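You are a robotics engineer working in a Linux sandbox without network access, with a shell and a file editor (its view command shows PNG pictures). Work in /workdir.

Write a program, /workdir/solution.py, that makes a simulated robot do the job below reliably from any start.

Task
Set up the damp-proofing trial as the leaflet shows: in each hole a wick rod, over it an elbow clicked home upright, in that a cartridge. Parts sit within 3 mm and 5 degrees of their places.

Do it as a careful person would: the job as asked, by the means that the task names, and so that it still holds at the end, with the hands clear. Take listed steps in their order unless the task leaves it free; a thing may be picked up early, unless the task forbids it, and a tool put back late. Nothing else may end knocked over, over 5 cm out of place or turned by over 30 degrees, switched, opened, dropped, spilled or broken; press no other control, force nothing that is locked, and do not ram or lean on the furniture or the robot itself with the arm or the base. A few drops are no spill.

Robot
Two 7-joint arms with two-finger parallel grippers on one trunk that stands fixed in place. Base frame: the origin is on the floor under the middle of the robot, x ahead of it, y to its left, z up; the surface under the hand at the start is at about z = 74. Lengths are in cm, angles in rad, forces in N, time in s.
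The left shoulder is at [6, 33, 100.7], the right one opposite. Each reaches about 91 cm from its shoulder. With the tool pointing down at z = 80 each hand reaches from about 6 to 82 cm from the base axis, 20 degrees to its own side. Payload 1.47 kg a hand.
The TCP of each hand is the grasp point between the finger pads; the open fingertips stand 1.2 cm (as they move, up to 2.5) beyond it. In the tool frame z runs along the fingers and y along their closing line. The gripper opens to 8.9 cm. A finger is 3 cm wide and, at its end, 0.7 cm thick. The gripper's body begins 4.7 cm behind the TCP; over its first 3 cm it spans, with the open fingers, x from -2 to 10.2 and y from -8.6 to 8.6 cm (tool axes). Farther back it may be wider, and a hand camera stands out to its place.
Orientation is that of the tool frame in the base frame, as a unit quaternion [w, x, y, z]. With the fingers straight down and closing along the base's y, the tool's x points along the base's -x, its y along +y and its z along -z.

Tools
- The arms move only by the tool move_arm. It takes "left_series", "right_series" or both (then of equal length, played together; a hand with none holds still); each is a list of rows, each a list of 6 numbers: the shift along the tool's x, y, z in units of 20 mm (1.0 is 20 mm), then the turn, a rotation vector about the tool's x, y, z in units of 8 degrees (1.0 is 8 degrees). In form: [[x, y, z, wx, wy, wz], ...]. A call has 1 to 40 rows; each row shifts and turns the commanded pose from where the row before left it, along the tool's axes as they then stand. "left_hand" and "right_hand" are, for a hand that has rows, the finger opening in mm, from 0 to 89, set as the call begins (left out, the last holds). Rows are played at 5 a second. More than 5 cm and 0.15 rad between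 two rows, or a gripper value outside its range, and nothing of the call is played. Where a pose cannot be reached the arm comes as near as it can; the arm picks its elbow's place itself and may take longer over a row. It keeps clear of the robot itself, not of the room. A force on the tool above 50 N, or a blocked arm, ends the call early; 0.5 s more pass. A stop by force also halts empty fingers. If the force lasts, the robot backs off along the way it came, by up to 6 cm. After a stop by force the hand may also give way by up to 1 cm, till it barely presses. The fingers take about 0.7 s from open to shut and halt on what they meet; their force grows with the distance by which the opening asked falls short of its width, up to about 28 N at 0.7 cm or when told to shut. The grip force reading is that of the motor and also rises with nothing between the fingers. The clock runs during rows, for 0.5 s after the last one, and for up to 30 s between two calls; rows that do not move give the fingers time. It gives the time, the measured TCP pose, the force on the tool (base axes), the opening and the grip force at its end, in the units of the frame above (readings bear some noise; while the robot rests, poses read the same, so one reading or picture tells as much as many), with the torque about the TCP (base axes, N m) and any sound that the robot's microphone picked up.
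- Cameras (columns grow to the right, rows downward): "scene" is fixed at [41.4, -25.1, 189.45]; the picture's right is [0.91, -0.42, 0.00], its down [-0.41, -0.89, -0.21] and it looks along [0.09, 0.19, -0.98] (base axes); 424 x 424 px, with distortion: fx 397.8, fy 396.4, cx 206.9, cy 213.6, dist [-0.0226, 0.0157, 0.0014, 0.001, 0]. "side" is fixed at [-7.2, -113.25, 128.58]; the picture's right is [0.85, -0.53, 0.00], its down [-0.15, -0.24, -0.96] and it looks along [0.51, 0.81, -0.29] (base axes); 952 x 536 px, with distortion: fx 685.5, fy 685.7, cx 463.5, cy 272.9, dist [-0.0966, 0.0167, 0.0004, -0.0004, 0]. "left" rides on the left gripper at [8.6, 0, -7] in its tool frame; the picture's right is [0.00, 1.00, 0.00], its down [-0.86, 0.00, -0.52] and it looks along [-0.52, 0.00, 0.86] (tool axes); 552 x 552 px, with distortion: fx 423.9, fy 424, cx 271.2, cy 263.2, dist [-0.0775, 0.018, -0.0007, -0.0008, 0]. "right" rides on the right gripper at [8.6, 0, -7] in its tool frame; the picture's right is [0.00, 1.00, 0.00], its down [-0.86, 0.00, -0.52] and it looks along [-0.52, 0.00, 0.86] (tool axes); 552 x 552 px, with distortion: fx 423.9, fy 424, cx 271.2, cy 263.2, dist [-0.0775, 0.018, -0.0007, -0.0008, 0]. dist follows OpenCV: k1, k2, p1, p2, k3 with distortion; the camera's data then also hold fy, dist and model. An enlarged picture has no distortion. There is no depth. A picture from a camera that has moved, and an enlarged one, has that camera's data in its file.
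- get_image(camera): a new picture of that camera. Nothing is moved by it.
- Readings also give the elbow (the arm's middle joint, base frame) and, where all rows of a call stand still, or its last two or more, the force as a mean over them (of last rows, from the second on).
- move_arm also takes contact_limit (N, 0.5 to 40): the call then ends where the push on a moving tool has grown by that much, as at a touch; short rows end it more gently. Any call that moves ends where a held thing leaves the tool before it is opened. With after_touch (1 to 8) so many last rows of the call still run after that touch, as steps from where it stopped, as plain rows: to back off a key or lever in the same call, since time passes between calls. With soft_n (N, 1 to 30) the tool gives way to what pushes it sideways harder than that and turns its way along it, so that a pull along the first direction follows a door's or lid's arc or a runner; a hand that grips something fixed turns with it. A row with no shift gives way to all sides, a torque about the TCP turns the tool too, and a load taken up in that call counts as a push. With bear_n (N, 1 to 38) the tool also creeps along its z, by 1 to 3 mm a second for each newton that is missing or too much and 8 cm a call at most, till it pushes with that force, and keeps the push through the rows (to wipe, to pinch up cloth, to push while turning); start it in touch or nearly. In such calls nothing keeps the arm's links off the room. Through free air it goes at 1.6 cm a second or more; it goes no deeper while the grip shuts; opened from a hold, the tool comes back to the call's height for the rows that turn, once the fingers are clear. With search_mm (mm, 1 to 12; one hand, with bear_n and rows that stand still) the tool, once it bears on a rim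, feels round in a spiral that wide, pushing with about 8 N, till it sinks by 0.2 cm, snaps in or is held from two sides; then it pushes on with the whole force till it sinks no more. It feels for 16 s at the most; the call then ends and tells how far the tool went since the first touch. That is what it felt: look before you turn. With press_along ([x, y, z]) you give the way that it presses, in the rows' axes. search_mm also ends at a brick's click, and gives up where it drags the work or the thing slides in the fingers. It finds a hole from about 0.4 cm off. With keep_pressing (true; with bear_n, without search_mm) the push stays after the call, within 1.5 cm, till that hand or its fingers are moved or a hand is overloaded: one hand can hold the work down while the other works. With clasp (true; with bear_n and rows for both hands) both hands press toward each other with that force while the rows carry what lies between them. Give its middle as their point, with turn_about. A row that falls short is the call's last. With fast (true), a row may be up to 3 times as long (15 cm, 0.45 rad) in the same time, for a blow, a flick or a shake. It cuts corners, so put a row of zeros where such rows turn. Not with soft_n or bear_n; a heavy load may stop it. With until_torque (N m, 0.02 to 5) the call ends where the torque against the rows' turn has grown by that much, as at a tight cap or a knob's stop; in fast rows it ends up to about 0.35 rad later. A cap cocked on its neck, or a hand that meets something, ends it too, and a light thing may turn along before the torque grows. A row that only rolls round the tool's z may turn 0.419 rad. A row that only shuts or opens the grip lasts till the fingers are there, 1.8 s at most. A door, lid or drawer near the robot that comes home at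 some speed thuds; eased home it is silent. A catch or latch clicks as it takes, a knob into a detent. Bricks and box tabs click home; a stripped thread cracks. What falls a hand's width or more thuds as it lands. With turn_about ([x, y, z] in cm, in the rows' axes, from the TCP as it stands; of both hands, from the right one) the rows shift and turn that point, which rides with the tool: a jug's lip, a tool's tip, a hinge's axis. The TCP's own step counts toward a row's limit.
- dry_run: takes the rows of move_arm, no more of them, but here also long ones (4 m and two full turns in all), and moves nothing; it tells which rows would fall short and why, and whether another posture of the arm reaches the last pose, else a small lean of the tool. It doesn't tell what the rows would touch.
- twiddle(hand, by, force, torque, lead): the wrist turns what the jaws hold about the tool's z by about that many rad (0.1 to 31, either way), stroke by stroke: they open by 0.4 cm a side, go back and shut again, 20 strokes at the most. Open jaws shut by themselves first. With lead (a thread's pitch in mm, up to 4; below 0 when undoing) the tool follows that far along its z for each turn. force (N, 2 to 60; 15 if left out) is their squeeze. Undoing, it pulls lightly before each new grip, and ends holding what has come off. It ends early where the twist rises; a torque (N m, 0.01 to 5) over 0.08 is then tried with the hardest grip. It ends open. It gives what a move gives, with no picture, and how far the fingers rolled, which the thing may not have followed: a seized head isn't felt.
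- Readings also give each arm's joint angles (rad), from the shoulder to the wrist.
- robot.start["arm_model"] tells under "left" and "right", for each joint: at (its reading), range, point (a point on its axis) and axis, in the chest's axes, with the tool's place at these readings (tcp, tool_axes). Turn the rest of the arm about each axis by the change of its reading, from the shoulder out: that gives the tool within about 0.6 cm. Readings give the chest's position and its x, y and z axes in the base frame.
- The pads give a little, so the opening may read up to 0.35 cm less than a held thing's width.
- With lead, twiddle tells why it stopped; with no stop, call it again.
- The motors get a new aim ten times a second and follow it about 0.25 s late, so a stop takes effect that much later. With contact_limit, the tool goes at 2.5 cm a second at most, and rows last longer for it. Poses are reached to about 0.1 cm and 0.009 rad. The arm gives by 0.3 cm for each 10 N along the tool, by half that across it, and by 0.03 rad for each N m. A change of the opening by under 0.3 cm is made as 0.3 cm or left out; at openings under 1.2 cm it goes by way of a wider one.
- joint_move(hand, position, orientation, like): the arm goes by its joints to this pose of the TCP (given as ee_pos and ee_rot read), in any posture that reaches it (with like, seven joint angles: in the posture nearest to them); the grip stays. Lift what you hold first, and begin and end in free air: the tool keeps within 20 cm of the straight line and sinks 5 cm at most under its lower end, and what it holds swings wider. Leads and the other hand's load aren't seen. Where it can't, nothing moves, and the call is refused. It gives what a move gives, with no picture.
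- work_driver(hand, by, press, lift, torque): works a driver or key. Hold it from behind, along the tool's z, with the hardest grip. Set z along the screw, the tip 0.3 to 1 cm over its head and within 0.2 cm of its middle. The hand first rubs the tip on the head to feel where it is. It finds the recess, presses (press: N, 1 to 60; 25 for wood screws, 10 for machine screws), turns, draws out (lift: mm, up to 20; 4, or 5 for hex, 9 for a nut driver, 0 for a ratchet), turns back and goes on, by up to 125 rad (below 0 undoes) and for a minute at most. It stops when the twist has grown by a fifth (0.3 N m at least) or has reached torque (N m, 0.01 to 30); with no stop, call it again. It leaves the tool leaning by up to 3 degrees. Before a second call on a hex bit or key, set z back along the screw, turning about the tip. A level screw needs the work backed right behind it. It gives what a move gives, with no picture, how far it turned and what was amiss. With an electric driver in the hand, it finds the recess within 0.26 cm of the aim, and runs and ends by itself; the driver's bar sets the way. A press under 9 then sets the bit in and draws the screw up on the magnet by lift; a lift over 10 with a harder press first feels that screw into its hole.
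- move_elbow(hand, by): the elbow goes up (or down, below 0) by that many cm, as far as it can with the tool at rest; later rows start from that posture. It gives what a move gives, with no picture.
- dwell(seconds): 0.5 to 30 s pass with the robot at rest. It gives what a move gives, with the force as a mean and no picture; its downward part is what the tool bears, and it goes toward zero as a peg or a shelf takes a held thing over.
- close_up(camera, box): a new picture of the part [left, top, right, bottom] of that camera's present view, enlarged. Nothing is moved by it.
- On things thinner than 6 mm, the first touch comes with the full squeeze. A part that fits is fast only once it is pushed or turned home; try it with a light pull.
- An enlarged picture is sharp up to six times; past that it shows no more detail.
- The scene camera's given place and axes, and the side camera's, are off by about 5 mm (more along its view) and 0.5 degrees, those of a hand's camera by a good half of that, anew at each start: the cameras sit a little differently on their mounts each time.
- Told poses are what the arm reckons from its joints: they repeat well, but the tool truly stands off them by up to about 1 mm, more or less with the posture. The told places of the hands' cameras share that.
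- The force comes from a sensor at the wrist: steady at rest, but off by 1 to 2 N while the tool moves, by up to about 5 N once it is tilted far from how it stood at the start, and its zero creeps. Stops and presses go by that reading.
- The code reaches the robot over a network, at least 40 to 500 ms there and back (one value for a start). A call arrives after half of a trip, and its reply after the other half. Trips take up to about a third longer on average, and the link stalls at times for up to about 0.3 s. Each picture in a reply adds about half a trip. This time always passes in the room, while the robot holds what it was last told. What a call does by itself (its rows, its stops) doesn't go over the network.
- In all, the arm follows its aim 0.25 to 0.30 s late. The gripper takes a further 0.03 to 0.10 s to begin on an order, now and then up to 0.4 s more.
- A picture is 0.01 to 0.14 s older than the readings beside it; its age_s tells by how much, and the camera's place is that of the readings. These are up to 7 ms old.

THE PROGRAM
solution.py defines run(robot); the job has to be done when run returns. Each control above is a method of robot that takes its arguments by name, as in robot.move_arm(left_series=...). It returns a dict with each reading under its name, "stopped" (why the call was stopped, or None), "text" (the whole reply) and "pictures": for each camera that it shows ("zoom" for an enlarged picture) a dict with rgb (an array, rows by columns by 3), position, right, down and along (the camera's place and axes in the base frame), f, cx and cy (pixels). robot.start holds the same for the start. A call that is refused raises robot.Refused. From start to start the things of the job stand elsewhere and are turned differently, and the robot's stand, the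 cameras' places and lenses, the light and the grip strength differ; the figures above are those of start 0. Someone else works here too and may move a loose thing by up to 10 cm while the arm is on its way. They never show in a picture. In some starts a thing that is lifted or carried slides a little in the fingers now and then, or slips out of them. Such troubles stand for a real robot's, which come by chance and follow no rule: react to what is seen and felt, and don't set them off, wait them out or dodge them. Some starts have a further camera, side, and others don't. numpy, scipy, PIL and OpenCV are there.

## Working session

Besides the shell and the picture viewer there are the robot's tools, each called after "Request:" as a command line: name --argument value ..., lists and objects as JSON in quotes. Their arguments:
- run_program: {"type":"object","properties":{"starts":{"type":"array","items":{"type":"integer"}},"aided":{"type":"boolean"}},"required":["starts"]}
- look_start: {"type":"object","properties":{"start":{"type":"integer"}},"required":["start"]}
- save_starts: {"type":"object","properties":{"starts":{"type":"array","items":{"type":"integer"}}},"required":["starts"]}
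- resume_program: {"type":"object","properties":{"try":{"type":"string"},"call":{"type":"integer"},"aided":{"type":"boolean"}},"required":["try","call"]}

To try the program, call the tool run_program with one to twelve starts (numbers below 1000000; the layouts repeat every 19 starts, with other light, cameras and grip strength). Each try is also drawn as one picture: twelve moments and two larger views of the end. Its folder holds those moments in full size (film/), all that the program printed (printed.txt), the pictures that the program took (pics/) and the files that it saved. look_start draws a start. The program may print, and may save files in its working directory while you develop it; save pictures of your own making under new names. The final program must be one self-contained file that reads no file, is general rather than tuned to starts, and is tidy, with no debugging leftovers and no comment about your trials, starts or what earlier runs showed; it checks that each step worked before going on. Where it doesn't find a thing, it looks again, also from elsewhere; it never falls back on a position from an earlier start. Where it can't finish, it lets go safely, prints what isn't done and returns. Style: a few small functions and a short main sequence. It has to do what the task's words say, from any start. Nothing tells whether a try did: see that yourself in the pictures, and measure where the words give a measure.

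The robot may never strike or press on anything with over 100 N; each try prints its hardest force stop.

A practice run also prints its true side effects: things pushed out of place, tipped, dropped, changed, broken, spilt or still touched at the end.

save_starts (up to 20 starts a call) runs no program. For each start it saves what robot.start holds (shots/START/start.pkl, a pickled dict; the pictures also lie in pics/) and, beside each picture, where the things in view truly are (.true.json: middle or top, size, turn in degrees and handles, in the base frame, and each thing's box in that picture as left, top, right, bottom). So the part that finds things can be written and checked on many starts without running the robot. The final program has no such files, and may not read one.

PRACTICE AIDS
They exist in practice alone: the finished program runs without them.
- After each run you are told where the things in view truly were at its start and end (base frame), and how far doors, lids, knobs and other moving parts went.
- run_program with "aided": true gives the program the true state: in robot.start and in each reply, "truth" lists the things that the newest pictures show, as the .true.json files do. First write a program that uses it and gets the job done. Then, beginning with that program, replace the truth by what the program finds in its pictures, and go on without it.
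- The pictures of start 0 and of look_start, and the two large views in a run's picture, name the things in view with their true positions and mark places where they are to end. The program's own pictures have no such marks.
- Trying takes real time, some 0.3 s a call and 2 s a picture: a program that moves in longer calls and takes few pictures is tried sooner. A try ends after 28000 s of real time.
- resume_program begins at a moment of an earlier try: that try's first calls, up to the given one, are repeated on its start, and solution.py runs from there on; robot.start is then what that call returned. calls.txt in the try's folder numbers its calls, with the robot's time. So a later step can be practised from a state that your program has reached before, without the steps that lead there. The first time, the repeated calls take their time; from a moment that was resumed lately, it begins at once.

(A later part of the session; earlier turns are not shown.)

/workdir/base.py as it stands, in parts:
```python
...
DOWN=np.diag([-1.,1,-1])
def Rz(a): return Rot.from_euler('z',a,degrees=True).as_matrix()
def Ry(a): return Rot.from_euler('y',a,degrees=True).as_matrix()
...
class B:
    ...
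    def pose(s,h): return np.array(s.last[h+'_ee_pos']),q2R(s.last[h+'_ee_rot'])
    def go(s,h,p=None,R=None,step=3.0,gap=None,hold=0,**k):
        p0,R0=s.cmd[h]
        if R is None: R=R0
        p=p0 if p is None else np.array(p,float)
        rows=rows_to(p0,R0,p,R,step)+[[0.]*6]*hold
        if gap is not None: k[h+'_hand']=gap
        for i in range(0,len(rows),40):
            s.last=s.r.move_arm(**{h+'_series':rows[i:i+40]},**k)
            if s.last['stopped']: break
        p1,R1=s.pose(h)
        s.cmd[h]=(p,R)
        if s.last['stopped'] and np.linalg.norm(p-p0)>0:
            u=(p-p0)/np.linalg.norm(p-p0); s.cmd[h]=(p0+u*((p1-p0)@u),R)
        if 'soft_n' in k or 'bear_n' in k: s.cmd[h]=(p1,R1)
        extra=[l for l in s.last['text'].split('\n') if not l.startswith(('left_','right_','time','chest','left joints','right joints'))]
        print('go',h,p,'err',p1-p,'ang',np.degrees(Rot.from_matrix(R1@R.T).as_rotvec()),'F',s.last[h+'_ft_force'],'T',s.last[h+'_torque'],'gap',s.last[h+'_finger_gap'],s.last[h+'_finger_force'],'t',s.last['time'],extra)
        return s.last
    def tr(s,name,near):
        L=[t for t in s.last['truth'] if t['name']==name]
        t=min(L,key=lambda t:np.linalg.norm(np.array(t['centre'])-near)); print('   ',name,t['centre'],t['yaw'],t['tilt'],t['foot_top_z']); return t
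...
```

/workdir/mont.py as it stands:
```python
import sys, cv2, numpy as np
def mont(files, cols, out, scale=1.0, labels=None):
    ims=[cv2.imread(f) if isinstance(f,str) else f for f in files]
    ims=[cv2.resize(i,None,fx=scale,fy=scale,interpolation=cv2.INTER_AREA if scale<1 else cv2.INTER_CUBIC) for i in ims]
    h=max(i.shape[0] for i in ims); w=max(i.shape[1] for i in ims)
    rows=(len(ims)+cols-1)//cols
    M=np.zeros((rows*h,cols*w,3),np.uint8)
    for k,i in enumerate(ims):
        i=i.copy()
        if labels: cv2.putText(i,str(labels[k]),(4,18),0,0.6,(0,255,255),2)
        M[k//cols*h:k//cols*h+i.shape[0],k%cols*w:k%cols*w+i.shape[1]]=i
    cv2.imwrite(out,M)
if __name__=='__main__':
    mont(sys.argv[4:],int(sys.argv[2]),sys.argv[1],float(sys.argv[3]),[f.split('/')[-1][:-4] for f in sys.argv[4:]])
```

Request:
run_program --starts '[0]' --aided true

```text
start 0: the program ran to its end; ended at 28 s after 21 calls; force stops 0; side effects: none; picture: runs/005_start0/film.png
truly, at the start (base frame, cm): wick rod middle [41.5, 13.2, 76.0], turned -88.0 degrees; fluid cartridge middle [70.7, -39.0, 81.2], turned 169.0 degrees; wick rod middle [41.7, 8.7, 76.0], turned -88.0 degrees; fluid cartridge middle [54.7, -19.8, 81.2], turned -169.0 degrees; wick rod middle [41.8, 4.4, 76.0], turned -88.0 degrees; fluid cartridge middle [53.9, -1.0, 81.2], turned 83.0 degrees; wick rod middle [41.9, -0.1, 76.0], turned -88.0 degrees; fluid cartridge middle [48.8, -45.1, 81.2], turned 31.0 degrees; wick rod middle [42.0, -4.6, 76.0], turned -88.0 degrees; fluid cartridge middle [71.8, -30.5, 81.2], turned 113.0 degrees; feed elbow middle [49.7, 45.7, 76.5], turned -114.0 degrees; feed elbow middle [41.3, 24.6, 76.5], turned -83.0 degrees; feed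 elbow middle [41.2, 33.1, 76.5], turned -67.0 degrees; feed elbow middle [58.9, 40.8, 76.5], turned -81.0 degrees; feed elbow middle [55.1, 22.8, 76.5], turned -72.0 degrees; wick rest middle [41.8, 4.3, 74.9], turned -88.0 degrees
truly, at the end (base frame, cm): wick rod middle [63.8, 13.0, 80.9], turned -90.0 degrees; fluid cartridge middle [70.7, -39.0, 81.2], turned 169.0 degrees; wick rod middle [41.7, 8.6, 76.0], turned -88.0 degrees; fluid cartridge middle [54.7, -19.8, 81.2], turned -169.0 degrees; wick rod middle [41.8, 4.1, 76.0], turned -88.0 degrees; fluid cartridge middle [53.9, -1.0, 81.2], turned 83.0 degrees; wick rod middle [42.0, -0.4, 76.0], turned -88.0 degrees; fluid cartridge middle [48.8, -45.1, 81.2], turned 31.0 degrees; wick rod middle [42.1, -4.9, 76.0], turned -88.0 degrees; fluid cartridge middle [71.8, -30.5, 81.2], turned 113.0 degrees; feed elbow middle [49.7, 45.7, 76.5], turned -114.0 degrees; feed elbow middle [41.3, 24.6, 76.5], turned -83.0 degrees; feed elbow middle [41.2, 33.1, 76.5], turned -67.0 degrees; feed elbow middle [58.9, 40.8, 76.5], turned -81.0 degrees; feed elbow middle [55.1, 22.8, 76.5], turned -72.0 degrees; wick rest middle [41.8, 4.2, 74.9], turned -88.0 degrees
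0.04 -0.01] ang [ 0.15 -0.03 -0.23] F [-0.5, 0.2, 0.2] T [-0.05, -0.06, -0.03] gap 1.2 28.0 t 10.2 []
go left [35.04 12.97 83.49] err [-0.06 -0.06  0.01] ang [ 0.15 -0.03 -0.23] F [-0.6, 0.2, 0.2] T [-0.02, -0.06, -0.02] gap 1.2 27.5 t 11.3 []
go left [47.14 13.   82.49] err [ 0.06 -0.05 -0.07] ang [-0.02  0.19  0.11] F [-0.4, 0.6, 0.1] T [-0.08, -0.04, -0.03] gap 1.2 28.4 t 13.3 []
    wick rod [53.7, 13.0, 80.9] -89.0 90 [80.2, 81.6]
go left [49.64 13.   82.49] err [-0.02 -0.05 -0.07] ang [0.   0.19 0.  ] F [-0.6, 0.5, -0.1] T [-0.06, -0.08, -0.03] gap 1.2 28.1 t 15.4 []
    wick rod [56.2, 13.0, 80.9] -89.0 90 [80.2, 81.6]
go left [50.64 13.   82.49] err [-0.02 -0.11 -0.02] ang [-0.02  0.19  0.11] F [-0.5, 0.5, -0.1] T [-0.06, -0.06, -0.02] gap 1.2 27.9 t 16.5 []
    wick rod [57.2, 13.0, 81.0] -89.0 90 [80.3, 81.6]
go left [51.64 13.   82.49] err [-0.04 -0.1  -0.04] ang [-0.02  0.19  0.11] F [-0.5, 0.4, 0.0] T [-0.06, -0.06, -0.02] gap 1.2 28.3 t 17.7 []
    wick rod [58.1, 13.0, 81.0] -90.0 90 [80.3, 81.6]
go left [53.64 13.   82.49] err [-0.01 -0.03 -0.03] ang [-0.02  0.19  0.11] F [-0.6, 0.4, 0.0] T [-0.06, -0.08, -0.02] gap 1.2 27.7 t 19.2 []
    wick rod [60.2, 13.0, 81.0] -90.0 90 [80.3, 81.7]
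go left [55.64 13.   82.49] err [-0.01 -0.05 -0.01] ang [-0.02  0.19  0.11] F [-0.5, 0.4, 0.1] T [-0.05, -0.06, -0.02] gap 1.2 27.8 t 20.8 []
    wick rod [62.2, 13.0, 81.0] -90.0 90 [80.3, 81.7]
go left [56.64 13.   82.49] err [-0.03 -0.05  0.02] ang [-0.02  0.19  0.11] F [-0.3, 0.3, 0.0] T [-0.05, -0.04, -0.02] gap 1.2 27.8 t 21.9 []
    wick rod [63.2, 13.0, 81.0] -90.0 90 [80.3, 81.7]
go left [57.64 13.   82.49] err [-0.37 -0.06 -0.06] ang [0.09 0.55 0.13] F [-9.0, 1.3, 2.0] T [-0.06, -0.05, 0.09] gap 1.2 28.2 t 23.0 []
    wick rod [63.8, 13.0, 80.9] -90.0 90 [80.2, 81.7]
go left [58.14 13.   82.49] err [-0.87 -0.09 -0.09] ang [-0.02  0.19  0.11] F [-0.8, 0.4, -0.2] T [-0.04, -0.02, -0.02] gap 1.2 28.2 t 24.3 ["stopped in row 1 (left hand): the force on the tool changed by as much as was asked; the commanded pose now lies on the row's line, as far along as the tool got"]
    wick rod [63.8, 13.0, 81.0] -90.0 91 [80.2, 81.7]
go left [57.27 13.   82.49] err [0.04 0.   0.  ] ang [-0.02  0.19  0.11] F [-0.7, 0.3, 0.1] T [-0.04, -0.1, -0.02] gap 3.48 0.1 t 25.8 []
go left [52.31 13.   84.49] err [ 0.04 -0.02  0.02] ang [-0.02  0.08  0.11] F [-0.4, 0.4, 0.1] T [-0.06, -0.06, -0.03] gap 3.48 0.1 t 27.1 []
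    wick rod [63.8, 13.0, 80.9] -90.0 90 [80.3, 81.6]
```

```bash
cd /workdir; D=$(ls -d runs/* | tail -1); cat $D/printed.txt | cut -c1-260;  P=$D/pics; F=($(ls $P/*.png | grep -v 000_)); python3 mont.py v/a.png 5 0.7 ${F[@]}
```

```text
go right [ 30. -35. 110.] err [-0.05 -0.1   0.02] ang [0.11 0.   0.  ] F [0.2, 0.7, 0.4] T [-0.09, 0.05, 0.0] gap 8.88 0.0 t 2.3 []
go left [35.04 12.97 85.49] err [-0.01 -0.03 -0.01] ang [ 0.25 -0.03 -0.1 ] F [-0.5, 0.4, 0.1] T [-0.05, -0.07, -0.03] gap 3.52 0.0 t 4.9 []
go left [35.04 12.97 77.49] err [-0.02 -0.02 -0.02] ang [ 0.13 -0.03 -0.12] F [-0.5, 0.3, 0.1] T [-0.04, -0.06, -0.02] gap 3.52 0.1 t 8.8 []
go left [35.04 12.97 77.49] err [-0.02 -0.04 -0.01] ang [ 0.15 -0.03 -0.23] F [-0.5, 0.2, 0.2] T [-0.05, -0.06, -0.03] gap 1.2 28.0 t 10.2 []
go left [35.04 12.97 83.49] err [-0.06 -0.06  0.01] ang [ 0.15 -0.03 -0.23] F [-0.6, 0.2, 0.2] T [-0.02, -0.06, -0.02] gap 1.2 27.5 t 11.3 []
go left [47.14 13.   82.49] err [ 0.06 -0.05 -0.07] ang [-0.02  0.19  0.11] F [-0.4, 0.6, 0.1] T [-0.08, -0.04, -0.03] gap 1.2 28.4 t 13.3 []
    wick rod [53.7, 13.0, 80.9] -89.0 90 [80.2, 81.6]
go left [49.64 13.   82.49] err [-0.02 -0.05 -0.07] ang [0.   0.19 0.  ] F [-0.6, 0.5, -0.1] T [-0.06, -0.08, -0.03] gap 1.2 28.1 t 15.4 []
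    wick rod [56.2, 13.0, 80.9] -89.0 90 [80.2, 81.6]
go left [50.64 13.   82.49] err [-0.02 -0.11 -0.02] ang [-0.02  0.19  0.11] F [-0.5, 0.5, -0.1] T [-0.06, -0.06, -0.02] gap 1.2 27.9 t 16.5 []
    wick rod [57.2, 13.0, 81.0] -89.0 90 [80.3, 81.6]
go left [51.64 13.   82.49] err [-0.04 -0.1  -0.04] ang [-0.02  0.19  0.11] F [-0.5, 0.4, 0.0] T [-0.06, -0.06, -0.02] gap 1.2 28.3 t 17.7 []
    wick rod [58.1, 13.0, 81.0] -90.0 90 [80.3, 81.6]
go left [53.64 13.   82.49] err [-0.01 -0.03 -0.03] ang [-0.02  0.19  0.11] F [-0.6, 0.4, 0.0] T [-0.06, -0.08, -0.02] gap 1.2 27.7 t 19.2 []
    wick rod [60.2, 13.0, 81.0] -90.0 90 [80.3, 81.7]
go left [55.64 13.   82.49] err [-0.01 -0.05 -0.01] ang [-0.02  0.19  0.11] F [-0.5, 0.4, 0.1] T [-0.05, -0.06, -0.02] gap 1.2 27.8 t 20.8 []
    wick rod [62.2, 13.0, 81.0] -90.0 90 [80.3, 81.7]
go left [56.64 13.   82.49] err [-0.03 -0.05  0.02] ang [-0.02  0.19  0.11] F [-0.3, 0.3, 0.0] T [-0.05, -0.04, -0.02] gap 1.2 27.8 t 21.9 []
    wick rod [63.2, 13.0, 81.0] -90.0 90 [80.3, 81.7]
go left [57.64 13.   82.49] err [-0.37 -0.06 -0.06] ang [0.09 0.55 0.13] F [-9.0, 1.3, 2.0] T [-0.06, -0.05, 0.09] gap 1.2 28.2 t 23.0 []
    wick rod [63.8, 13.0, 80.9] -90.0 90 [80.2, 81.7]
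go left [58.14 13.   82.49] err [-0.87 -0.09 -0.09] ang [-0.02  0.19  0.11] F [-0.8, 0.4, -0.2] T [-0.04, -0.02, -0.02] gap 1.2 28.2 t 24.3 ["stopped in row 1 (left hand): the force on the tool changed by as much as was asked; the commanded pose now lies on th
    wick rod [63.8, 13.0, 81.0] -90.0 91 [80.2, 81.7]
go left [57.27 13.   82.49] err [0.04 0.   0.  ] ang [-0.02  0.19  0.11] F [-0.7, 0.3, 0.1] T [-0.04, -0.1, -0.02] gap 3.48 0.1 t 25.8 []
go left [52.31 13.   84.49] err [ 0.04 -0.02  0.02] ang [-0.02  0.08  0.11] F [-0.4, 0.4, 0.1] T [-0.06, -0.06, -0.03] gap 3.48 0.1 t 27.1 []
    wick rod [63.8, 13.0, 80.9] -90.0 90 [80.3, 81.6]
```

View /workdir/v/a.png

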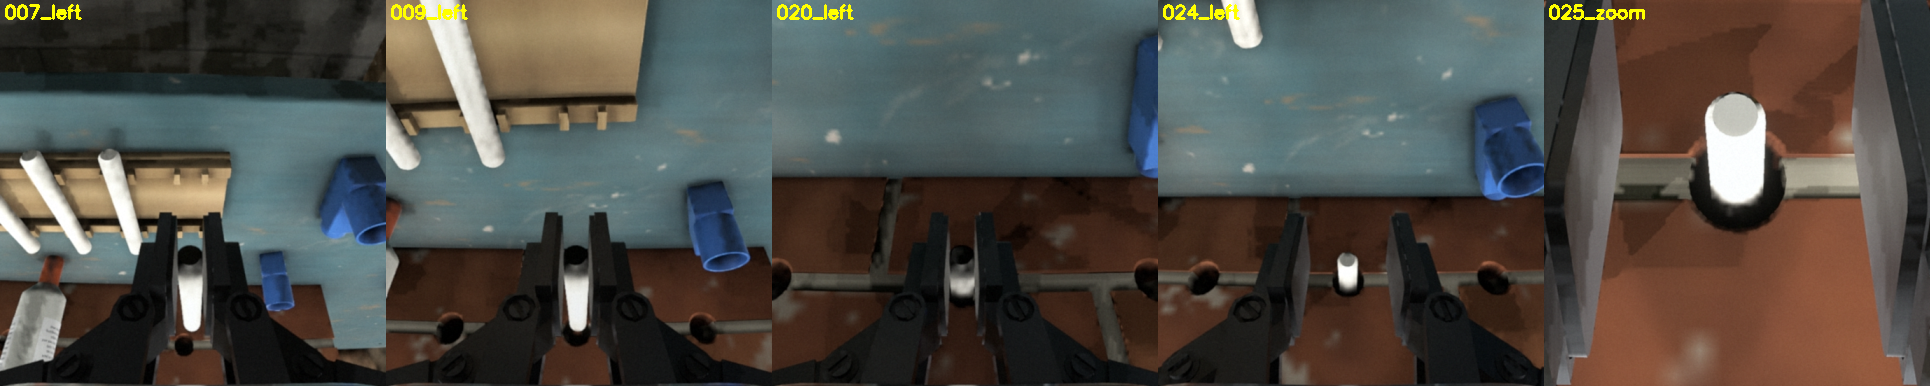

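```bash
cd /workdir; cat base.py > solution.py; cat >> solution.py <<'E'
def run(robot):
    b=B(robot)
    b.go('left',[45,20,92],DOWN,gap=50)
    th=5; R=Rz(7)@Ry(-th)@DOWN
    c=np.array([41.3,24.6,75.18]); d=Rz(7)[:,0]
    corner=c+1.95*d+[0,0,-0.55]
    tcp=corner-R@[-1.5,0,2.48]
    b.go('left',tcp+[0,0,7],R)
    p=robot.get_image(camera='left')['pictures']['left']
    b.go('left',tcp,R,step=1,contact_limit=5)
    b.go('left',tcp,R,gap=0)
    b.go('left',tcp+[0,0,7],R)
    p=robot.get_image(camera='left')['pictures']['left']
    off=Rz(-7)@(c+2.4*d-tcp)
    R=Ry(-th)@DOWN
    H=np.array([60.8,13.0,81.0])
    def at(depth): return H+[depth,0,0]-off
    b.go('left',[45,13,83],R)
    b.go('left',at(-5),R)
    p=robot.get_image(camera='left')['pictures']['left']
    b.tr('feed elbow',H)
    for dd in (-3.5,-2.5,-1.5,-1.0,-0.6,-0.3,0,0.2,0.4,0.6,0.8):
        r=b.go('left',at(dd),R,step=0.3,hold=2); b.tr('feed elbow',H)
        if r['stopped'] or r['left_ft_force'][0]<-35: break
    p=robot.get_image(camera='left')['pictures']['left']
    b.go('left',at(0),R)
    b.go('left',at(-0.3),R,hold=2)
    b.go('left',at(0),R)
    b.go('left',gap=45)
    b.go('left',b.pose('left')[0]+[-1,0,8],R)
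    p=robot.get_image(camera='left')['pictures']['left']
    robot.close_up(camera='side',box=[350,260,440,340])
    b.tr('feed elbow',H)
    b.tr('wick rod',H)
E
```

```text
(no output)
```

Request:
resume_program --try "005_start0" --call 21 --aided true

```text
start 0: the program ran to its end; ended at 67 s after 29 calls; force stops 0; side effects: none; picture: runs/006_start0/film.png
truly, at the start (base frame, cm): wick rod middle [41.5, 13.2, 76.0], turned -88.0 degrees; fluid cartridge middle [70.7, -39.0, 81.2], turned 169.0 degrees; wick rod middle [41.7, 8.7, 76.0], turned -88.0 degrees; fluid cartridge middle [54.7, -19.8, 81.2], turned -169.0 degrees; wick rod middle [41.8, 4.4, 76.0], turned -88.0 degrees; fluid cartridge middle [53.9, -1.0, 81.2], turned 83.0 degrees; wick rod middle [41.9, -0.1, 76.0], turned -88.0 degrees; fluid cartridge middle [48.8, -45.1, 81.2], turned 31.0 degrees; wick rod middle [42.0, -4.6, 76.0], turned -88.0 degrees; fluid cartridge middle [71.8, -30.5, 81.2], turned 113.0 degrees; feed elbow middle [49.7, 45.7, 76.5], turned -114.0 degrees; feed elbow middle [41.3, 24.6, 76.5], turned -83.0 degrees; feed elbow middle [41.2, 33.1, 76.5], turned -67.0 degrees; feed elbow middle [58.9, 40.8, 76.5], turned -81.0 degrees; feed elbow middle [55.1, 22.8, 76.5], turned -72.0 degrees; wick rest middle [41.8, 4.3, 74.9], turned -88.0 degrees
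truly, at the end (base frame, cm): wick rod middle [63.8, 13.0, 80.9], turned -90.0 degrees; fluid cartridge middle [70.7, -39.0, 81.2], turned 169.0 degrees; wick rod middle [41.7, 8.6, 76.0], turned -88.0 degrees; fluid cartridge middle [54.7, -19.8, 81.2], turned -169.0 degrees; wick rod middle [41.8, 4.1, 76.0], turned -88.0 degrees; fluid cartridge middle [53.9, -1.0, 81.2], turned 83.0 degrees; wick rod middle [42.0, -0.4, 76.0], turned -88.0 degrees; fluid cartridge middle [48.8, -45.1, 81.2], turned 31.0 degrees; wick rod middle [42.1, -4.9, 76.0], turned -88.0 degrees; fluid cartridge middle [71.8, -30.5, 81.2], turned 113.0 degrees; feed elbow middle [49.7, 45.7, 76.5], turned -114.0 degrees; feed elbow middle [58.2, 13.0, 82.2], turned -90.0 degrees; feed elbow middle [41.2, 33.1, 76.5], turned -67.0 degrees; feed elbow middle [58.9, 40.8, 76.5], turned -81.0 degrees; feed elbow middle [55.1, 22.8, 76.5], turned -72.0 degrees; wick rest middle [41.8, 4.2, 74.9], turned -88.0 degrees
 -0.01] gap 2.4 27.5 t 48.8 []
    feed elbow [56.8, 13.1, 82.4] -90.0 90 [79.8, 85.0]
go left [57.64 13.   82.79] err [-0.06  0.05 -0.02] ang [-0.22 -0.27 -0.12] F [-0.4, 0.3, -0.3] T [-0.05, -0.06, -0.01] gap 2.4 27.4 t 50.3 []
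    feed elbow [57.3, 13.1, 82.4] -90.0 90 [79.8, 84.9]
go left [58.04 13.   82.79] err [ 0.   -0.04  0.02] ang [-0.22 -0.27 -0.12] F [-0.2, 0.1, -0.3] T [-0.01, -0.03, -0.01] gap 2.4 27.8 t 51.9 []
    feed elbow [57.8, 13.0, 82.4] -90.0 90 [79.8, 84.9]
go left [58.34 13.   82.79] err [ 0.    0.02 -0.03] ang [-0.22 -0.27 -0.12] F [-0.4, 0.0, -0.3] T [-0.04, -0.08, -0.01] gap 2.4 28.3 t 53.4 []
    feed elbow [58.1, 13.1, 82.4] -90.0 90 [79.8, 84.9]
go left [58.64 13.   82.79] err [-0.02  0.   -0.01] ang [-0.22 -0.27 -0.12] F [-0.4, -0.6, -0.6] T [-0.05, -0.07, -0.02] gap 2.4 27.7 t 54.7 []
    feed elbow [58.4, 13.0, 82.4] -90.0 90 [79.8, 84.9]
go left [58.84 13.   82.79] err [-0.16 -0.02 -0.06] ang [-0.22 -0.04 -0.12] F [-3.8, -0.3, 0.8] T [-0.06, -0.06, -0.02] gap 2.4 27.3 t 56.1 []
    feed elbow [58.4, 13.0, 82.3] -90.0 90 [79.8, 84.9]
go left [59.04 13.   82.79] err [-0.35 -0.03 -0.06] ang [-0.22  0.07 -0.24] F [-7.0, -0.3, 1.6] T [-0.03, -0.02, -0.01] gap 2.4 28.0 t 57.4 []
    feed elbow [58.4, 13.0, 82.3] -90.0 90 [79.7, 84.9]
go left [59.24 13.   82.79] err [-0.54 -0.04 -0.06] ang [-0.1   0.3  -0.23] F [-12.3, 0.5, 3.5] T [-0.03, 0.0, 0.01] gap 2.4 28.1 t 58.8 []
    feed elbow [58.4, 13.0, 82.3] -90.0 89 [79.7, 84.9]
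go left [59.44 13.   82.79] err [-0.73 -0.05 -0.06] ang [-0.11  0.41 -0.12] F [-15.1, 1.7, 4.9] T [-0.02, 0.02, 0.04] gap 2.4 27.6 t 60.1 []
    feed elbow [58.4, 13.0, 82.3] -90.0 89 [79.7, 84.9]
go left [58.64 13.   82.79] err [-0.02  0.01  0.01] ang [-0.22 -0.27 -0.12] F [-0.1, -0.4, -0.9] T [-0.07, -0.03, -0.02] gap 2.4 27.7 t 61.3 []
go left [58.34 13.   82.79] err [ 0.    0.   -0.02] ang [-0.22 -0.27 -0.12] F [-0.3, 0.2, -0.3] T [-0.03, -0.05, 0.0] gap 2.4 28.3 t 62.7 []
go left [58.64 13.   82.79] err [-0.02  0.02 -0.05] ang [-0.22 -0.27 -0.12] F [-0.2, -0.1, -0.2] T [-0.01, -0.04, -0.01] gap 2.4 28.1 t 63.6 []
go left [58.64 13.   82.79] err [-0.03  0.02 -0.05] ang [ 0.    0.07 -0.11] F [-0.3, 0.1, -0.1] T [-0.02, -0.04, -0.01] gap 4.52 0.1 t 64.8 []
go left [57.61 13.02 90.74] err [-0.07  0.1   0.  ] ang [-0.11 -0.16 -0.12] F [-0.3, 0.4, -0.2] T [-0.05, -0.04, -0.01] gap 4.52 0.1 t 66.1 []
    feed elbow [58.2, 13.0, 82.2] -90.0 94 [79.4, 85.0]
    wick rod [63.8, 13.0, 80.9] -90.0 90 [80.2, 81.7]
```

```bash
cd /workdir; D=$(ls -d runs/* | tail -1); head -14 $D/printed.txt | cut -c1-260;  P=$D/pics; F=($(ls $P/*.png | grep -v 000_ | tail -6)); python3 mont.py v/a.png 3 0.7 ${F[@]}
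```

```text
go left [45. 20. 92.] err [-0.03  0.05  0.02] ang [-0.11 -0.34 -0.11] F [-0.6, 0.0, -0.4] T [0.0, -0.09, -0.01] gap 4.96 0.1 t 29.4 []
go left [41.54 24.63 83.97] err [ 0.03  0.04 -0.03] ang [ 0.04  0.06 -0.22] F [-0.3, 0.3, -0.1] T [-0.04, -0.05, -0.01] gap 4.96 0.0 t 31.0 []
go left [41.54 24.63 76.97] err [ 0.01  0.03 -0.05] ang [-0.06 -0.17 -0.23] F [-0.1, 0.4, 0.2] T [-0.06, -0.02, -0.01] gap 4.96 0.1 t 34.8 []
go left [41.54 24.63 76.97] err [ 0.02  0.03 -0.02] ang [-0.06 -0.17 -0.23] F [-0.2, 0.3, 0.3] T [-0.03, -0.06, 0.0] gap 2.4 27.4 t 36.1 []
go left [41.54 24.63 83.97] err [-0.07  0.05 -0.01] ang [-0.06 -0.17 -0.23] F [-0.2, 0.3, 0.1] T [-0.03, -0.04, 0.0] gap 2.4 28.2 t 37.5 []
go left [45. 13. 83.] err [-0.03  0.1  -0.03] ang [-0.23 -0.27 -0.01] F [-0.2, 0.2, -0.4] T [-0.04, -0.04, 0.0] gap 2.4 27.9 t 40.3 []
go left [53.64 13.   82.79] err [ 0.02  0.07 -0.01] ang [-0.22 -0.27 -0.12] F [-0.4, 0.4, -0.4] T [-0.07, -0.08, -0.01] gap 2.4 28.1 t 41.7 []
    feed elbow [53.4, 13.1, 82.4] -90.0 90 [79.8, 84.9]
go left [55.14 13.   82.79] err [-0.02  0.   -0.02] ang [-0.22 -0.27 -0.12] F [-0.3, 0.3, -0.1] T [-0.04, -0.04, -0.02] gap 2.4 28.1 t 44.9 []
    feed elbow [54.9, 13.0, 82.4] -90.0 90 [79.8, 84.9]
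go left [56.14 13.   82.79] err [-0.06  0.   -0.01] ang [-0.22 -0.27 -0.12] F [-0.4, 0.1, -0.3] T [-0.02, -0.05, -0.01] gap 2.4 27.8 t 46.8 []
    feed elbow [55.8, 13.0, 82.4] -90.0 90 [79.8, 84.9]
go left [57.14 13.   82.79] err [-0.06  0.02  0.01] ang [-0.22 -0.27 -0.12] F [-0.4, 0.2, -0.4] T [-0.03, -0.05, -0.01] gap 2.4 27.5 t 48.8 []
    feed elbow [56.8, 13.1, 82.4] -90.0 90 [79.8, 85.0]
```

View /workdir/v/a.png

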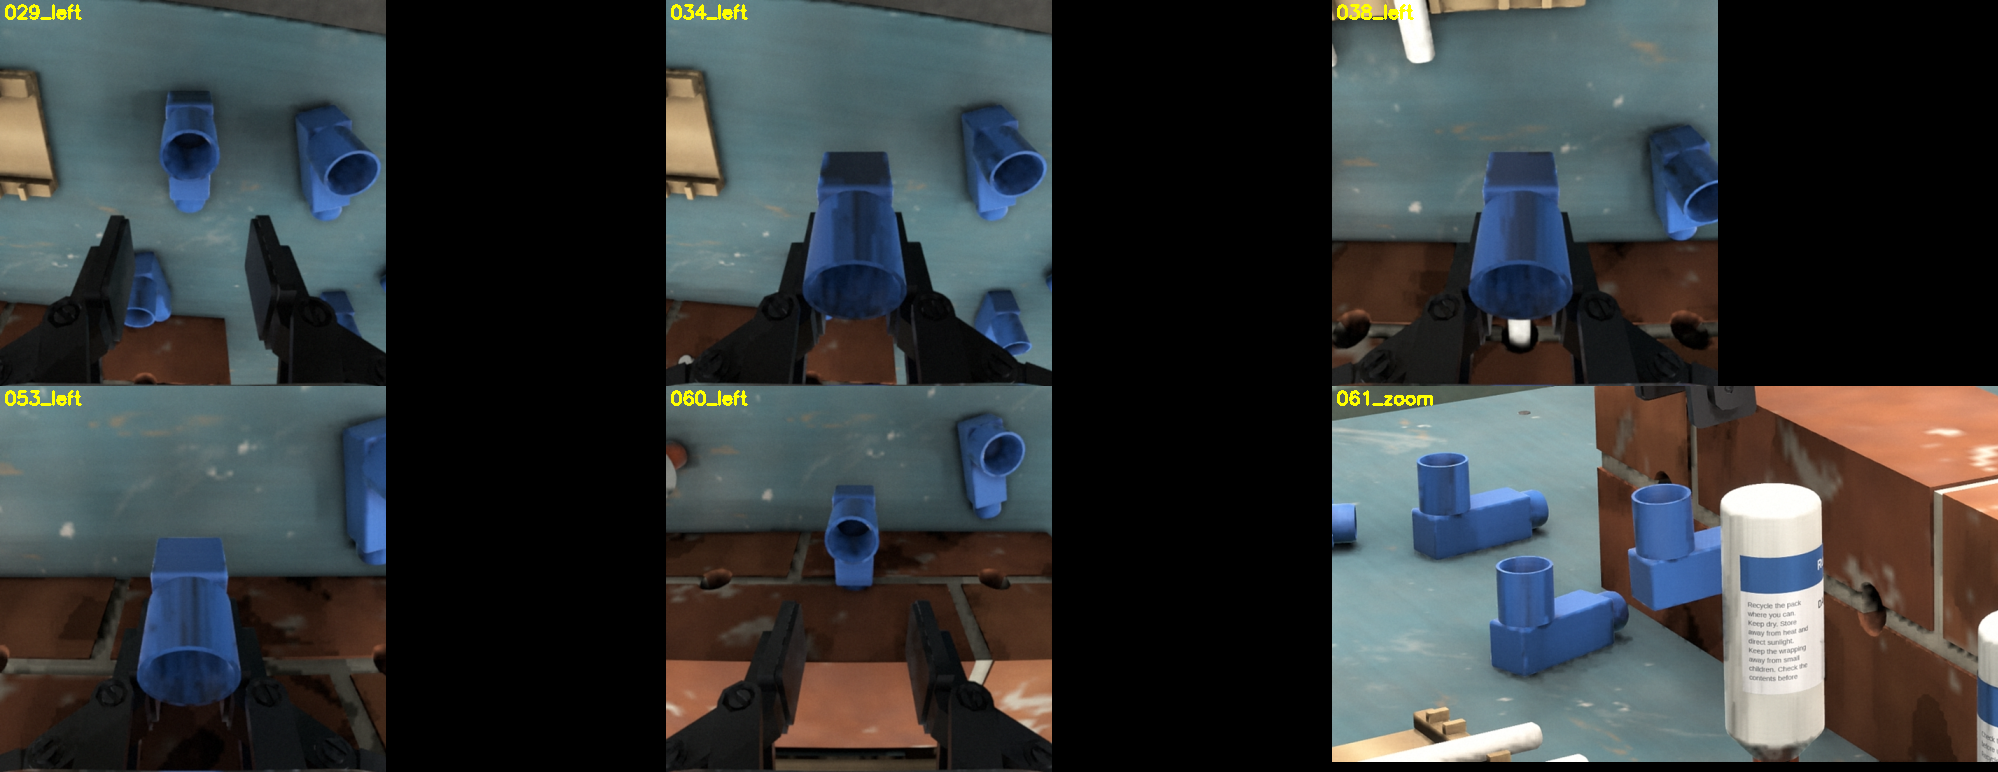

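```bash
cd /workdir; grep -n "" runs/006_start0/calls.txt | sed -n 36,46p | tr '\n' ';'; sed -i "s/print('go',h,p,'err',p1-p,'ang',np.degrees(Rot.from_matrix(R1@R.T).as_rotvec())/print(p1,'e',p1-p,'a',np.degrees(Rot.from_matrix(R1@R.T).as_rotvec()).round(1)/" base.py; cat base.py > solution.py; cat >> solution.py <<'E'
def run(robot):
    b=B(robot)
    p,R=b.pose('left')
    for dd in (0.6,0.9,1.2,1.5,1.8,2.1,2.4):
        r=b.go('left',p+[dd,0,0],R,step=0.3,hold=2); b.tr('feed elbow',p)
        if r['stopped'] or r['left_ft_force'][0]<-40 or 'click' in r['text']: break
    print(r['text'][-300:], [k for k in r if not k.startswith(('left','right'))])
    pp=b.pose('left')[0]
    b.go('left',pp,R,hold=2)
    b.go('left',pp-[0.2,0,0],R,hold=2); b.tr('feed elbow',p)
    b.go('left',pp,R)
    b.go('left',gap=45)
    b.go('left',pp+[-1,0,8],R)
    robot.get_image(camera='left')
    b.tr('feed elbow',p)
    b.tr('wick rod',p)
E
```

```text
36:36 51.9 s move_arm;37:37 53.4 s move_arm;38:38 54.7 s move_arm;39:39 56.1 s move_arm;40:40 57.4 s move_arm;41:41 58.8 s move_arm;42:42 60.1 s move_arm;43:43 60.3 s get_image;44:44 61.3 s move_arm;45:45 62.7 s move_arm;46:46 63.6 s move_arm;
```

Request:
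resume_program --try "006_start0" --call 38 --aided true

```text
start 0: the program ran to its end; ended at 72 s after 13 calls; force stops 1, the hardest at 52 N; side effects: none; picture: runs/007_start0/film.png
truly, at the start (base frame, cm): wick rod middle [41.5, 13.2, 76.0], turned -88.0 degrees; fluid cartridge middle [70.7, -39.0, 81.2], turned 169.0 degrees; wick rod middle [41.7, 8.7, 76.0], turned -88.0 degrees; fluid cartridge middle [54.7, -19.8, 81.2], turned -169.0 degrees; wick rod middle [41.8, 4.4, 76.0], turned -88.0 degrees; fluid cartridge middle [53.9, -1.0, 81.2], turned 83.0 degrees; wick rod middle [41.9, -0.1, 76.0], turned -88.0 degrees; fluid cartridge middle [48.8, -45.1, 81.2], turned 31.0 degrees; wick rod middle [42.0, -4.6, 76.0], turned -88.0 degrees; fluid cartridge middle [71.8, -30.5, 81.2], turned 113.0 degrees; feed elbow middle [49.7, 45.7, 76.5], turned -114.0 degrees; feed elbow middle [41.3, 24.6, 76.5], turned -83.0 degrees; feed elbow middle [41.2, 33.1, 76.5], turned -67.0 degrees; feed elbow middle [58.9, 40.8, 76.5], turned -81.0 degrees; feed elbow middle [55.1, 22.8, 76.5], turned -72.0 degrees; wick rest middle [41.8, 4.3, 74.9], turned -88.0 degrees
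truly, at the end (base frame, cm): fluid cartridge middle [70.7, -39.0, 81.2], turned 169.0 degrees; wick rod middle [41.7, 8.6, 76.0], turned -88.0 degrees; fluid cartridge middle [54.7, -19.8, 81.2], turned -169.0 degrees; wick rod middle [41.8, 4.1, 76.0], turned -88.0 degrees; fluid cartridge middle [53.9, -1.0, 81.2], turned 83.0 degrees; wick rod middle [42.0, -0.4, 76.0], turned -88.0 degrees; fluid cartridge middle [48.8, -45.1, 81.2], turned 31.0 degrees; wick rod middle [42.1, -4.9, 76.0], turned -88.0 degrees; fluid cartridge middle [71.8, -30.5, 81.2], turned 113.0 degrees; feed elbow middle [49.7, 45.7, 76.5], turned -114.0 degrees; feed elbow middle [58.5, 13.0, 82.3], turned -90.0 degrees; feed elbow middle [41.2, 33.1, 76.5], turned -67.0 degrees; feed elbow middle [58.9, 40.8, 76.5], turned -81.0 degrees; feed elbow middle [55.1, 22.8, 76.5], turned -72.0 degrees; wick rest middle [41.8, 4.2, 74.9], turned -88.0 degrees; leaflet middle [95.1, 1.6, 99.3], turned -90.0 degrees
4] e [-0.97 -0.06 -0.01] a [ 0.6  1.  -0.1] F [-23.2, 3.3, 8.4] T [0.05, -0.1, 0.08] gap 2.4 27.8 t 59.4 ['heard: snap']
    feed elbow [58.5, 13.0, 82.4] -90.0 90 [79.8, 84.9]
[58.87 12.95 82.72] e [-1.24 -0.06 -0.03] a [ 0.7  1.6 -0.1] F [-29.8, 4.0, 11.0] T [0.1, 0.2, 0.11] gap 2.4 27.9 t 60.7 []
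    feed elbow [58.5, 13.0, 82.4] -90.0 90 [79.8, 84.9]
[58.93 12.96 82.71] e [-1.48 -0.05 -0.04] a [ 0.7  2.3 -0.1] F [-34.3, 4.7, 13.0] T [0.12, 0.47, 0.15] gap 2.4 27.9 t 62.0 []
    feed elbow [58.5, 13.0, 82.3] -90.0 90 [79.8, 84.9]
[59.09 12.94 82.64] e [-1.62 -0.07 -0.11] a [ 0.6  2.6 -0.1] F [-36.0, 4.3, 13.4] T [0.08, 0.71, 0.16] gap 2.4 27.5 t 63.6 []
    feed elbow [58.5, 13.0, 82.3] -90.0 90 [79.8, 84.9]
[59.2  12.93 82.63] e [-1.81 -0.08 -0.12] a [0.8 2.3 0.1] F [-4.9, -0.3, 0.9] T [0.01, -0.48, 0.02] gap 2.4 27.9 t 64.7 ['stops so far: 1, the hardest at 52 N', 'stopped in row 2 (left hand): the force on the tool passed its limit at 52 N (the readings are from after the stop); the commanded pose is now the measured one']
    feed elbow [58.5, 13.0, 82.4] -90.0 90 [79.8, 84.9]
 position: [-0.01, -0.01, 100.7]
chest axes: [[1.0, 0.0, 0.0002], [0.0, 1.0, 0.0], [-0.0002, 0.0, 1.0]]
stops so far: 1, the hardest at 52 N
stopped in row 2 (left hand): the force on the tool passed its limit at 52 N (the readings are from after the stop); the commanded pose is now the measured one ['stopped', 'text', 'time', 'chest position', 'chest axes', 'stops so far', 'stopped in row 2 (left hand)', 'truth', 'pictures']
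[59.18 12.93 82.63] e [-0.02  0.    0.  ] a [0.7 2.3 0.1] F [-2.5, 1.2, 2.6] T [-0.02, -0.01, 0.0] gap 2.4 28.3 t 66.1 ['stops so far: 1, the hardest at 52 N']
[59.19 12.93 82.62] e [ 0.19  0.   -0.01] a [0.7 2.4 0.1] F [-0.4, 0.2, 2.6] T [0.06, -0.21, 0.02] gap 2.4 27.7 t 67.4 ['stops so far: 1, the hardest at 52 N']
    feed elbow [58.5, 13.0, 82.4] -90.0 90 [79.8, 84.9]
[59.19 12.93 82.62] e [-0.01  0.   -0.01] a [0.6 2.5 0.1] F [-8.0, 2.2, 6.4] T [-0.01, -0.38, 0.01] gap 2.4 28.2 t 68.4 ['stops so far: 1, the hardest at 52 N']
[59.19 12.94 82.62] e [-0.01  0.01 -0.01] a [0.6 2.5 0.1] F [0.0, 0.2, 0.0] T [-0.03, -0.01, -0.01] gap 4.48 0.1 t 69.9 ['stops so far: 1, the hardest at 52 N']
[58.63 12.77 90.47] e [ 0.43 -0.16 -0.16] a [0.7 2.6 0.1] F [-0.2, 0.2, -0.3] T [-0.03, -0.03, 0.0] gap 4.48 0.0 t 71.3 ['stops so far: 1, the hardest at 52 N']
    feed elbow [58.5, 13.0, 82.3] -90.0 90 [79.8, 84.9]
    wick rod [63.8, 13.0, 80.9] -90.0 90 [80.2, 81.6]
```

```bash
cd /workdir; head -2 runs/007_start0/printed.txt; tail -3 runs/007_start0/calls.txt; cat base.py > solution.py; cat >> solution.py <<'E'
def run(robot):
    b=B(robot)
    R=DOWN
    b.go('left',[53.9,5,96],R,gap=70)
    b.go('left',[53.9,-1.0,96],R)
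    robot.get_image(camera='left')
    b.go('left',[53.9,-1.0,86.5],R,step=1.5)
    robot.get_image(camera='left')
    b.go('left',gap=0)
    b.go('left',[53.9,-1.0,99.0],R)
    robot.get_image(camera='left')
    b.tr('fluid cartridge',[54,-1,90])
    b.go('left',[56.2,13,98.5],R)
    robot.get_image(camera='left')
    S=[56.2,13,90]
    for z in (97,96,95.3,94.9,94.6,94.4,94.2,94,93.8,93.6):
        r=b.go('left',[56.2,13,z],R,step=0.4,hold=2); b.tr('fluid cartridge',S)
        if r['left_ft_force'][2]>20 or 'heard' in r['text']: break
    b.go('left',b.pose('left')[0],R)
    b.go('left',gap=70)
    b.go('left',[54,13,104],R)
    robot.get_image(camera='left')
    robot.close_up(camera='side',box=[340,220,460,340])
    b.tr('fluid cartridge',S); b.tr('feed elbow',S)
E
```

```text
[58.71 12.97 82.72] e [-0.5  -0.04 -0.03] a [ 0.1  0.6 -0.1] F [-12.3, 0.6, 3.6] T [-0.02, 0.0, 0.01] gap 2.4 27.9 t 56.5 []
    feed elbow [58.4, 13.0, 82.3] -90.0 89 [79.7, 84.9]
49 69.9 s move_arm
50 71.3 s move_arm
51 71.5 s get_image
```

Request:
resume_program --try "007_start0" --call 51 --aided true

```text
start 0: the program ran to its end; ended at 102 s after 25 calls; force stops 1, the hardest at 52 N; side effects: none; picture: runs/008_start0/film.png
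truly, at the start (base frame, cm): wick rod middle [41.5, 13.2, 76.0], turned -88.0 degrees; fluid cartridge middle [70.7, -39.0, 81.2], turned 169.0 degrees; wick rod middle [41.7, 8.7, 76.0], turned -88.0 degrees; fluid cartridge middle [54.7, -19.8, 81.2], turned -169.0 degrees; wick rod middle [41.8, 4.4, 76.0], turned -88.0 degrees; fluid cartridge middle [53.9, -1.0, 81.2], turned 83.0 degrees; wick rod middle [41.9, -0.1, 76.0], turned -88.0 degrees; fluid cartridge middle [48.8, -45.1, 81.2], turned 31.0 degrees; wick rod middle [42.0, -4.6, 76.0], turned -88.0 degrees; fluid cartridge middle [71.8, -30.5, 81.2], turned 113.0 degrees; feed elbow middle [49.7, 45.7, 76.5], turned -114.0 degrees; feed elbow middle [41.3, 24.6, 76.5], turned -83.0 degrees; feed elbow middle [41.2, 33.1, 76.5], turned -67.0 degrees; feed elbow middle [58.9, 40.8, 76.5], turned -81.0 degrees; feed elbow middle [55.1, 22.8, 76.5], turned -72.0 degrees; wick rest middle [41.8, 4.3, 74.9], turned -88.0 degrees
truly, at the end (base frame, cm): fluid cartridge middle [70.7, -39.0, 81.2], turned 169.0 degrees; wick rod middle [41.7, 8.6, 76.0], turned -88.0 degrees; fluid cartridge middle [54.7, -19.8, 81.2], turned -169.0 degrees; wick rod middle [41.8, 4.1, 76.0], turned -88.0 degrees; fluid cartridge middle [56.5, 13.0, 89.5], turned 83.0 degrees; wick rod middle [42.0, -0.4, 76.0], turned -88.0 degrees; fluid cartridge middle [48.8, -45.1, 81.2], turned 31.0 degrees; wick rod middle [42.1, -4.9, 76.0], turned -88.0 degrees; fluid cartridge middle [71.8, -30.5, 81.2], turned 113.0 degrees; feed elbow middle [49.7, 45.7, 76.5], turned -114.0 degrees; feed elbow middle [58.5, 13.0, 82.3], turned -90.0 degrees; feed elbow middle [41.2, 33.1, 76.5], turned -67.0 degrees; feed elbow middle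 [58.9, 40.8, 76.5], turned -81.0 degrees; feed elbow middle [55.1, 22.8, 76.5], turned -72.0 degrees; wick rest middle [41.8, 4.2, 74.9], turned -88.0 degrees; leaflet middle [95.1, 1.6, 99.3], turned -90.0 degrees
t 86.4 ['stops so far: 1, the hardest at 52 N']
    fluid cartridge [56.5, 13.0, 91.4] 83.0 1 [84.1, 98.7]
[56.39 12.97 96.39] e [ 0.19 -0.03  1.09] a [-0.3 -0.5 -0.2] F [-0.7, 1.1, 13.1] T [0.11, 0.08, 0.0] gap 4.16 27.8 t 88.0 ['stops so far: 1, the hardest at 52 N']
    fluid cartridge [56.5, 13.0, 91.1] 83.0 1 [83.8, 98.4]
[56.44 12.95 95.95] e [ 0.24 -0.05  1.05] a [-0.3 -0.7 -0.3] F [-0.6, 1.0, 12.9] T [0.1, 0.05, 0.0] gap 4.16 27.7 t 89.3 ['stops so far: 1, the hardest at 52 N']
    fluid cartridge [56.5, 13.0, 90.7] 83.0 2 [83.4, 98.0]
[56.42 12.95 95.67] e [ 0.22 -0.05  1.07] a [-0.3 -0.7 -0.2] F [-0.4, 1.1, 13.0] T [0.1, -0.01, -0.01] gap 4.16 27.4 t 90.6 ['stops so far: 1, the hardest at 52 N']
    fluid cartridge [56.5, 13.0, 90.4] 83.0 2 [83.1, 97.7]
[56.4  12.94 95.48] e [ 0.2  -0.06  1.08] a [-0.3 -0.7 -0.2] F [-0.1, 1.0, 12.9] T [0.11, 0.0, -0.01] gap 4.16 28.4 t 92.0 ['stops so far: 1, the hardest at 52 N']
    fluid cartridge [56.5, 13.0, 90.2] 83.0 2 [82.9, 97.5]
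[56.4  12.95 95.24] e [ 0.2  -0.05  1.04] a [-0.3 -0.7 -0.2] F [-0.1, 1.0, 12.9] T [0.09, -0.01, 0.0] gap 4.16 28.5 t 93.3 ['stops so far: 1, the hardest at 52 N']
    fluid cartridge [56.5, 13.0, 90.0] 83.0 2 [82.6, 97.3]
[56.42 12.97 95.05] e [ 0.22 -0.03  1.05] a [-0.3 -0.7 -0.3] F [-0.3, 0.7, 13.0] T [0.04, 0.03, 0.0] gap 4.16 27.7 t 94.7 ['stops so far: 1, the hardest at 52 N']
    fluid cartridge [56.5, 13.0, 89.8] 83.0 2 [82.4, 97.1]
[56.42 12.91 94.86] e [ 0.22 -0.09  1.06] a [-0.3 -0.7 -0.2] F [-0.5, 1.1, 13.1] T [0.12, 0.01, -0.01] gap 4.16 27.6 t 96.0 ['stops so far: 1, the hardest at 52 N']
    fluid cartridge [56.5, 13.0, 89.6] 83.0 2 [82.3, 96.9]
[56.43 12.91 94.82] e [ 0.23 -0.09  1.22] a [-0.3 -0.7 -0.3] F [-1.6, 0.9, 15.2] T [0.11, 0.06, 0.0] gap 4.16 28.0 t 97.3 ['stops so far: 1, the hardest at 52 N']
    fluid cartridge [56.5, 13.0, 89.5] 83.0 2 [82.2, 96.9]
[56.43 12.9  94.82] e [ 0.   -0.01  0.  ] a [-0.3 -0.5 -0.3] F [2.1, -0.5, -0.8] T [-0.09, -0.21, 0.0] gap 4.16 27.7 t 98.3 ['stops so far: 1, the hardest at 52 N']
[56.34 12.97 94.82] e [-0.09  0.06  0.  ] a [-0.1  0.1 -0.3] F [0.0, 0.1, -0.1] T [-0.01, 0.0, -0.01] gap 6.96 0.0 t 99.6 ['stops so far: 1, the hardest at 52 N']
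[ 53.92  13.   104.03] e [-0.08  0.    0.03] a [-0.1  0.  -0.5] F [-0.3, -0.1, 0.0] T [0.01, -0.04, -0.01] gap 6.96 0.0 t 101.2 ['stops so far: 1, the hardest at 52 N']
    fluid cartridge [56.5, 13.0, 89.5] 83.0 2 [82.2, 96.9]
    feed elbow [58.5, 13.0, 82.3] -90.0 90 [79.8, 84.9]
```

```bash
cd /workdir; D=$(ls -d runs/* | tail -1); head -7 $D/printed.txt | cut -c1-160;  P=$D/pics; F=($(ls $P/*.png | grep -v 000_ | tail -6)); python3 mont.py v/a.png 6 0.6 ${F[@]:0:5}
```

```text
[53.81  5.05 96.05] e [-0.09  0.05  0.05] a [-0.1 -0.1 -0.3] F [0.1, 0.0, -0.2] T [0.0, 0.0, 0.0] gap 7.0 0.1 t 73.1 ['stops so far: 1, the hardest at 52 N']
[53.82 -1.01 96.05] e [-0.08 -0.01  0.05] a [ 0.   0.  -0.3] F [-0.1, 0.2, -0.1] T [-0.02, -0.02, -0.01] gap 7.0 0.0 t 74.3 ['stops so far: 1, the hardest at 52
[53.79 -1.03 86.46] e [-0.11 -0.03 -0.04] a [-0.1  0.  -0.3] F [0.0, 0.0, -0.1] T [0.0, -0.01, -0.02] gap 7.0 0.0 t 76.8 ['stops so far: 1, the hardest at 52 N'
[53.77 -0.99 86.51] e [-0.13  0.01  0.01] a [-0.1  0.  -0.3] F [0.1, 0.0, 0.0] T [0.02, 0.02, -0.01] gap 4.16 28.2 t 78.5 ['stops so far: 1, the hardest at 52 N
[53.84 -0.97 99.08] e [-0.06  0.03  0.08] a [-0.1  0.  -0.3] F [-0.2, 0.1, -1.7] T [-0.01, -0.02, 0.0] gap 4.16 27.8 t 80.4 ['stops so far: 1, the hardest at 52
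    fluid cartridge [54.0, -0.9, 93.8] 83.0 0 [86.5, 101.1]
[56.14 13.01 98.45] e [-0.06  0.01 -0.05] a [-0.1  0.  -0.3] F [0.0, 0.0, -1.8] T [0.0, 0.0, 0.0] gap 4.16 28.0 t 82.4 ['stops so far: 1, the hardest at 52 N']
```

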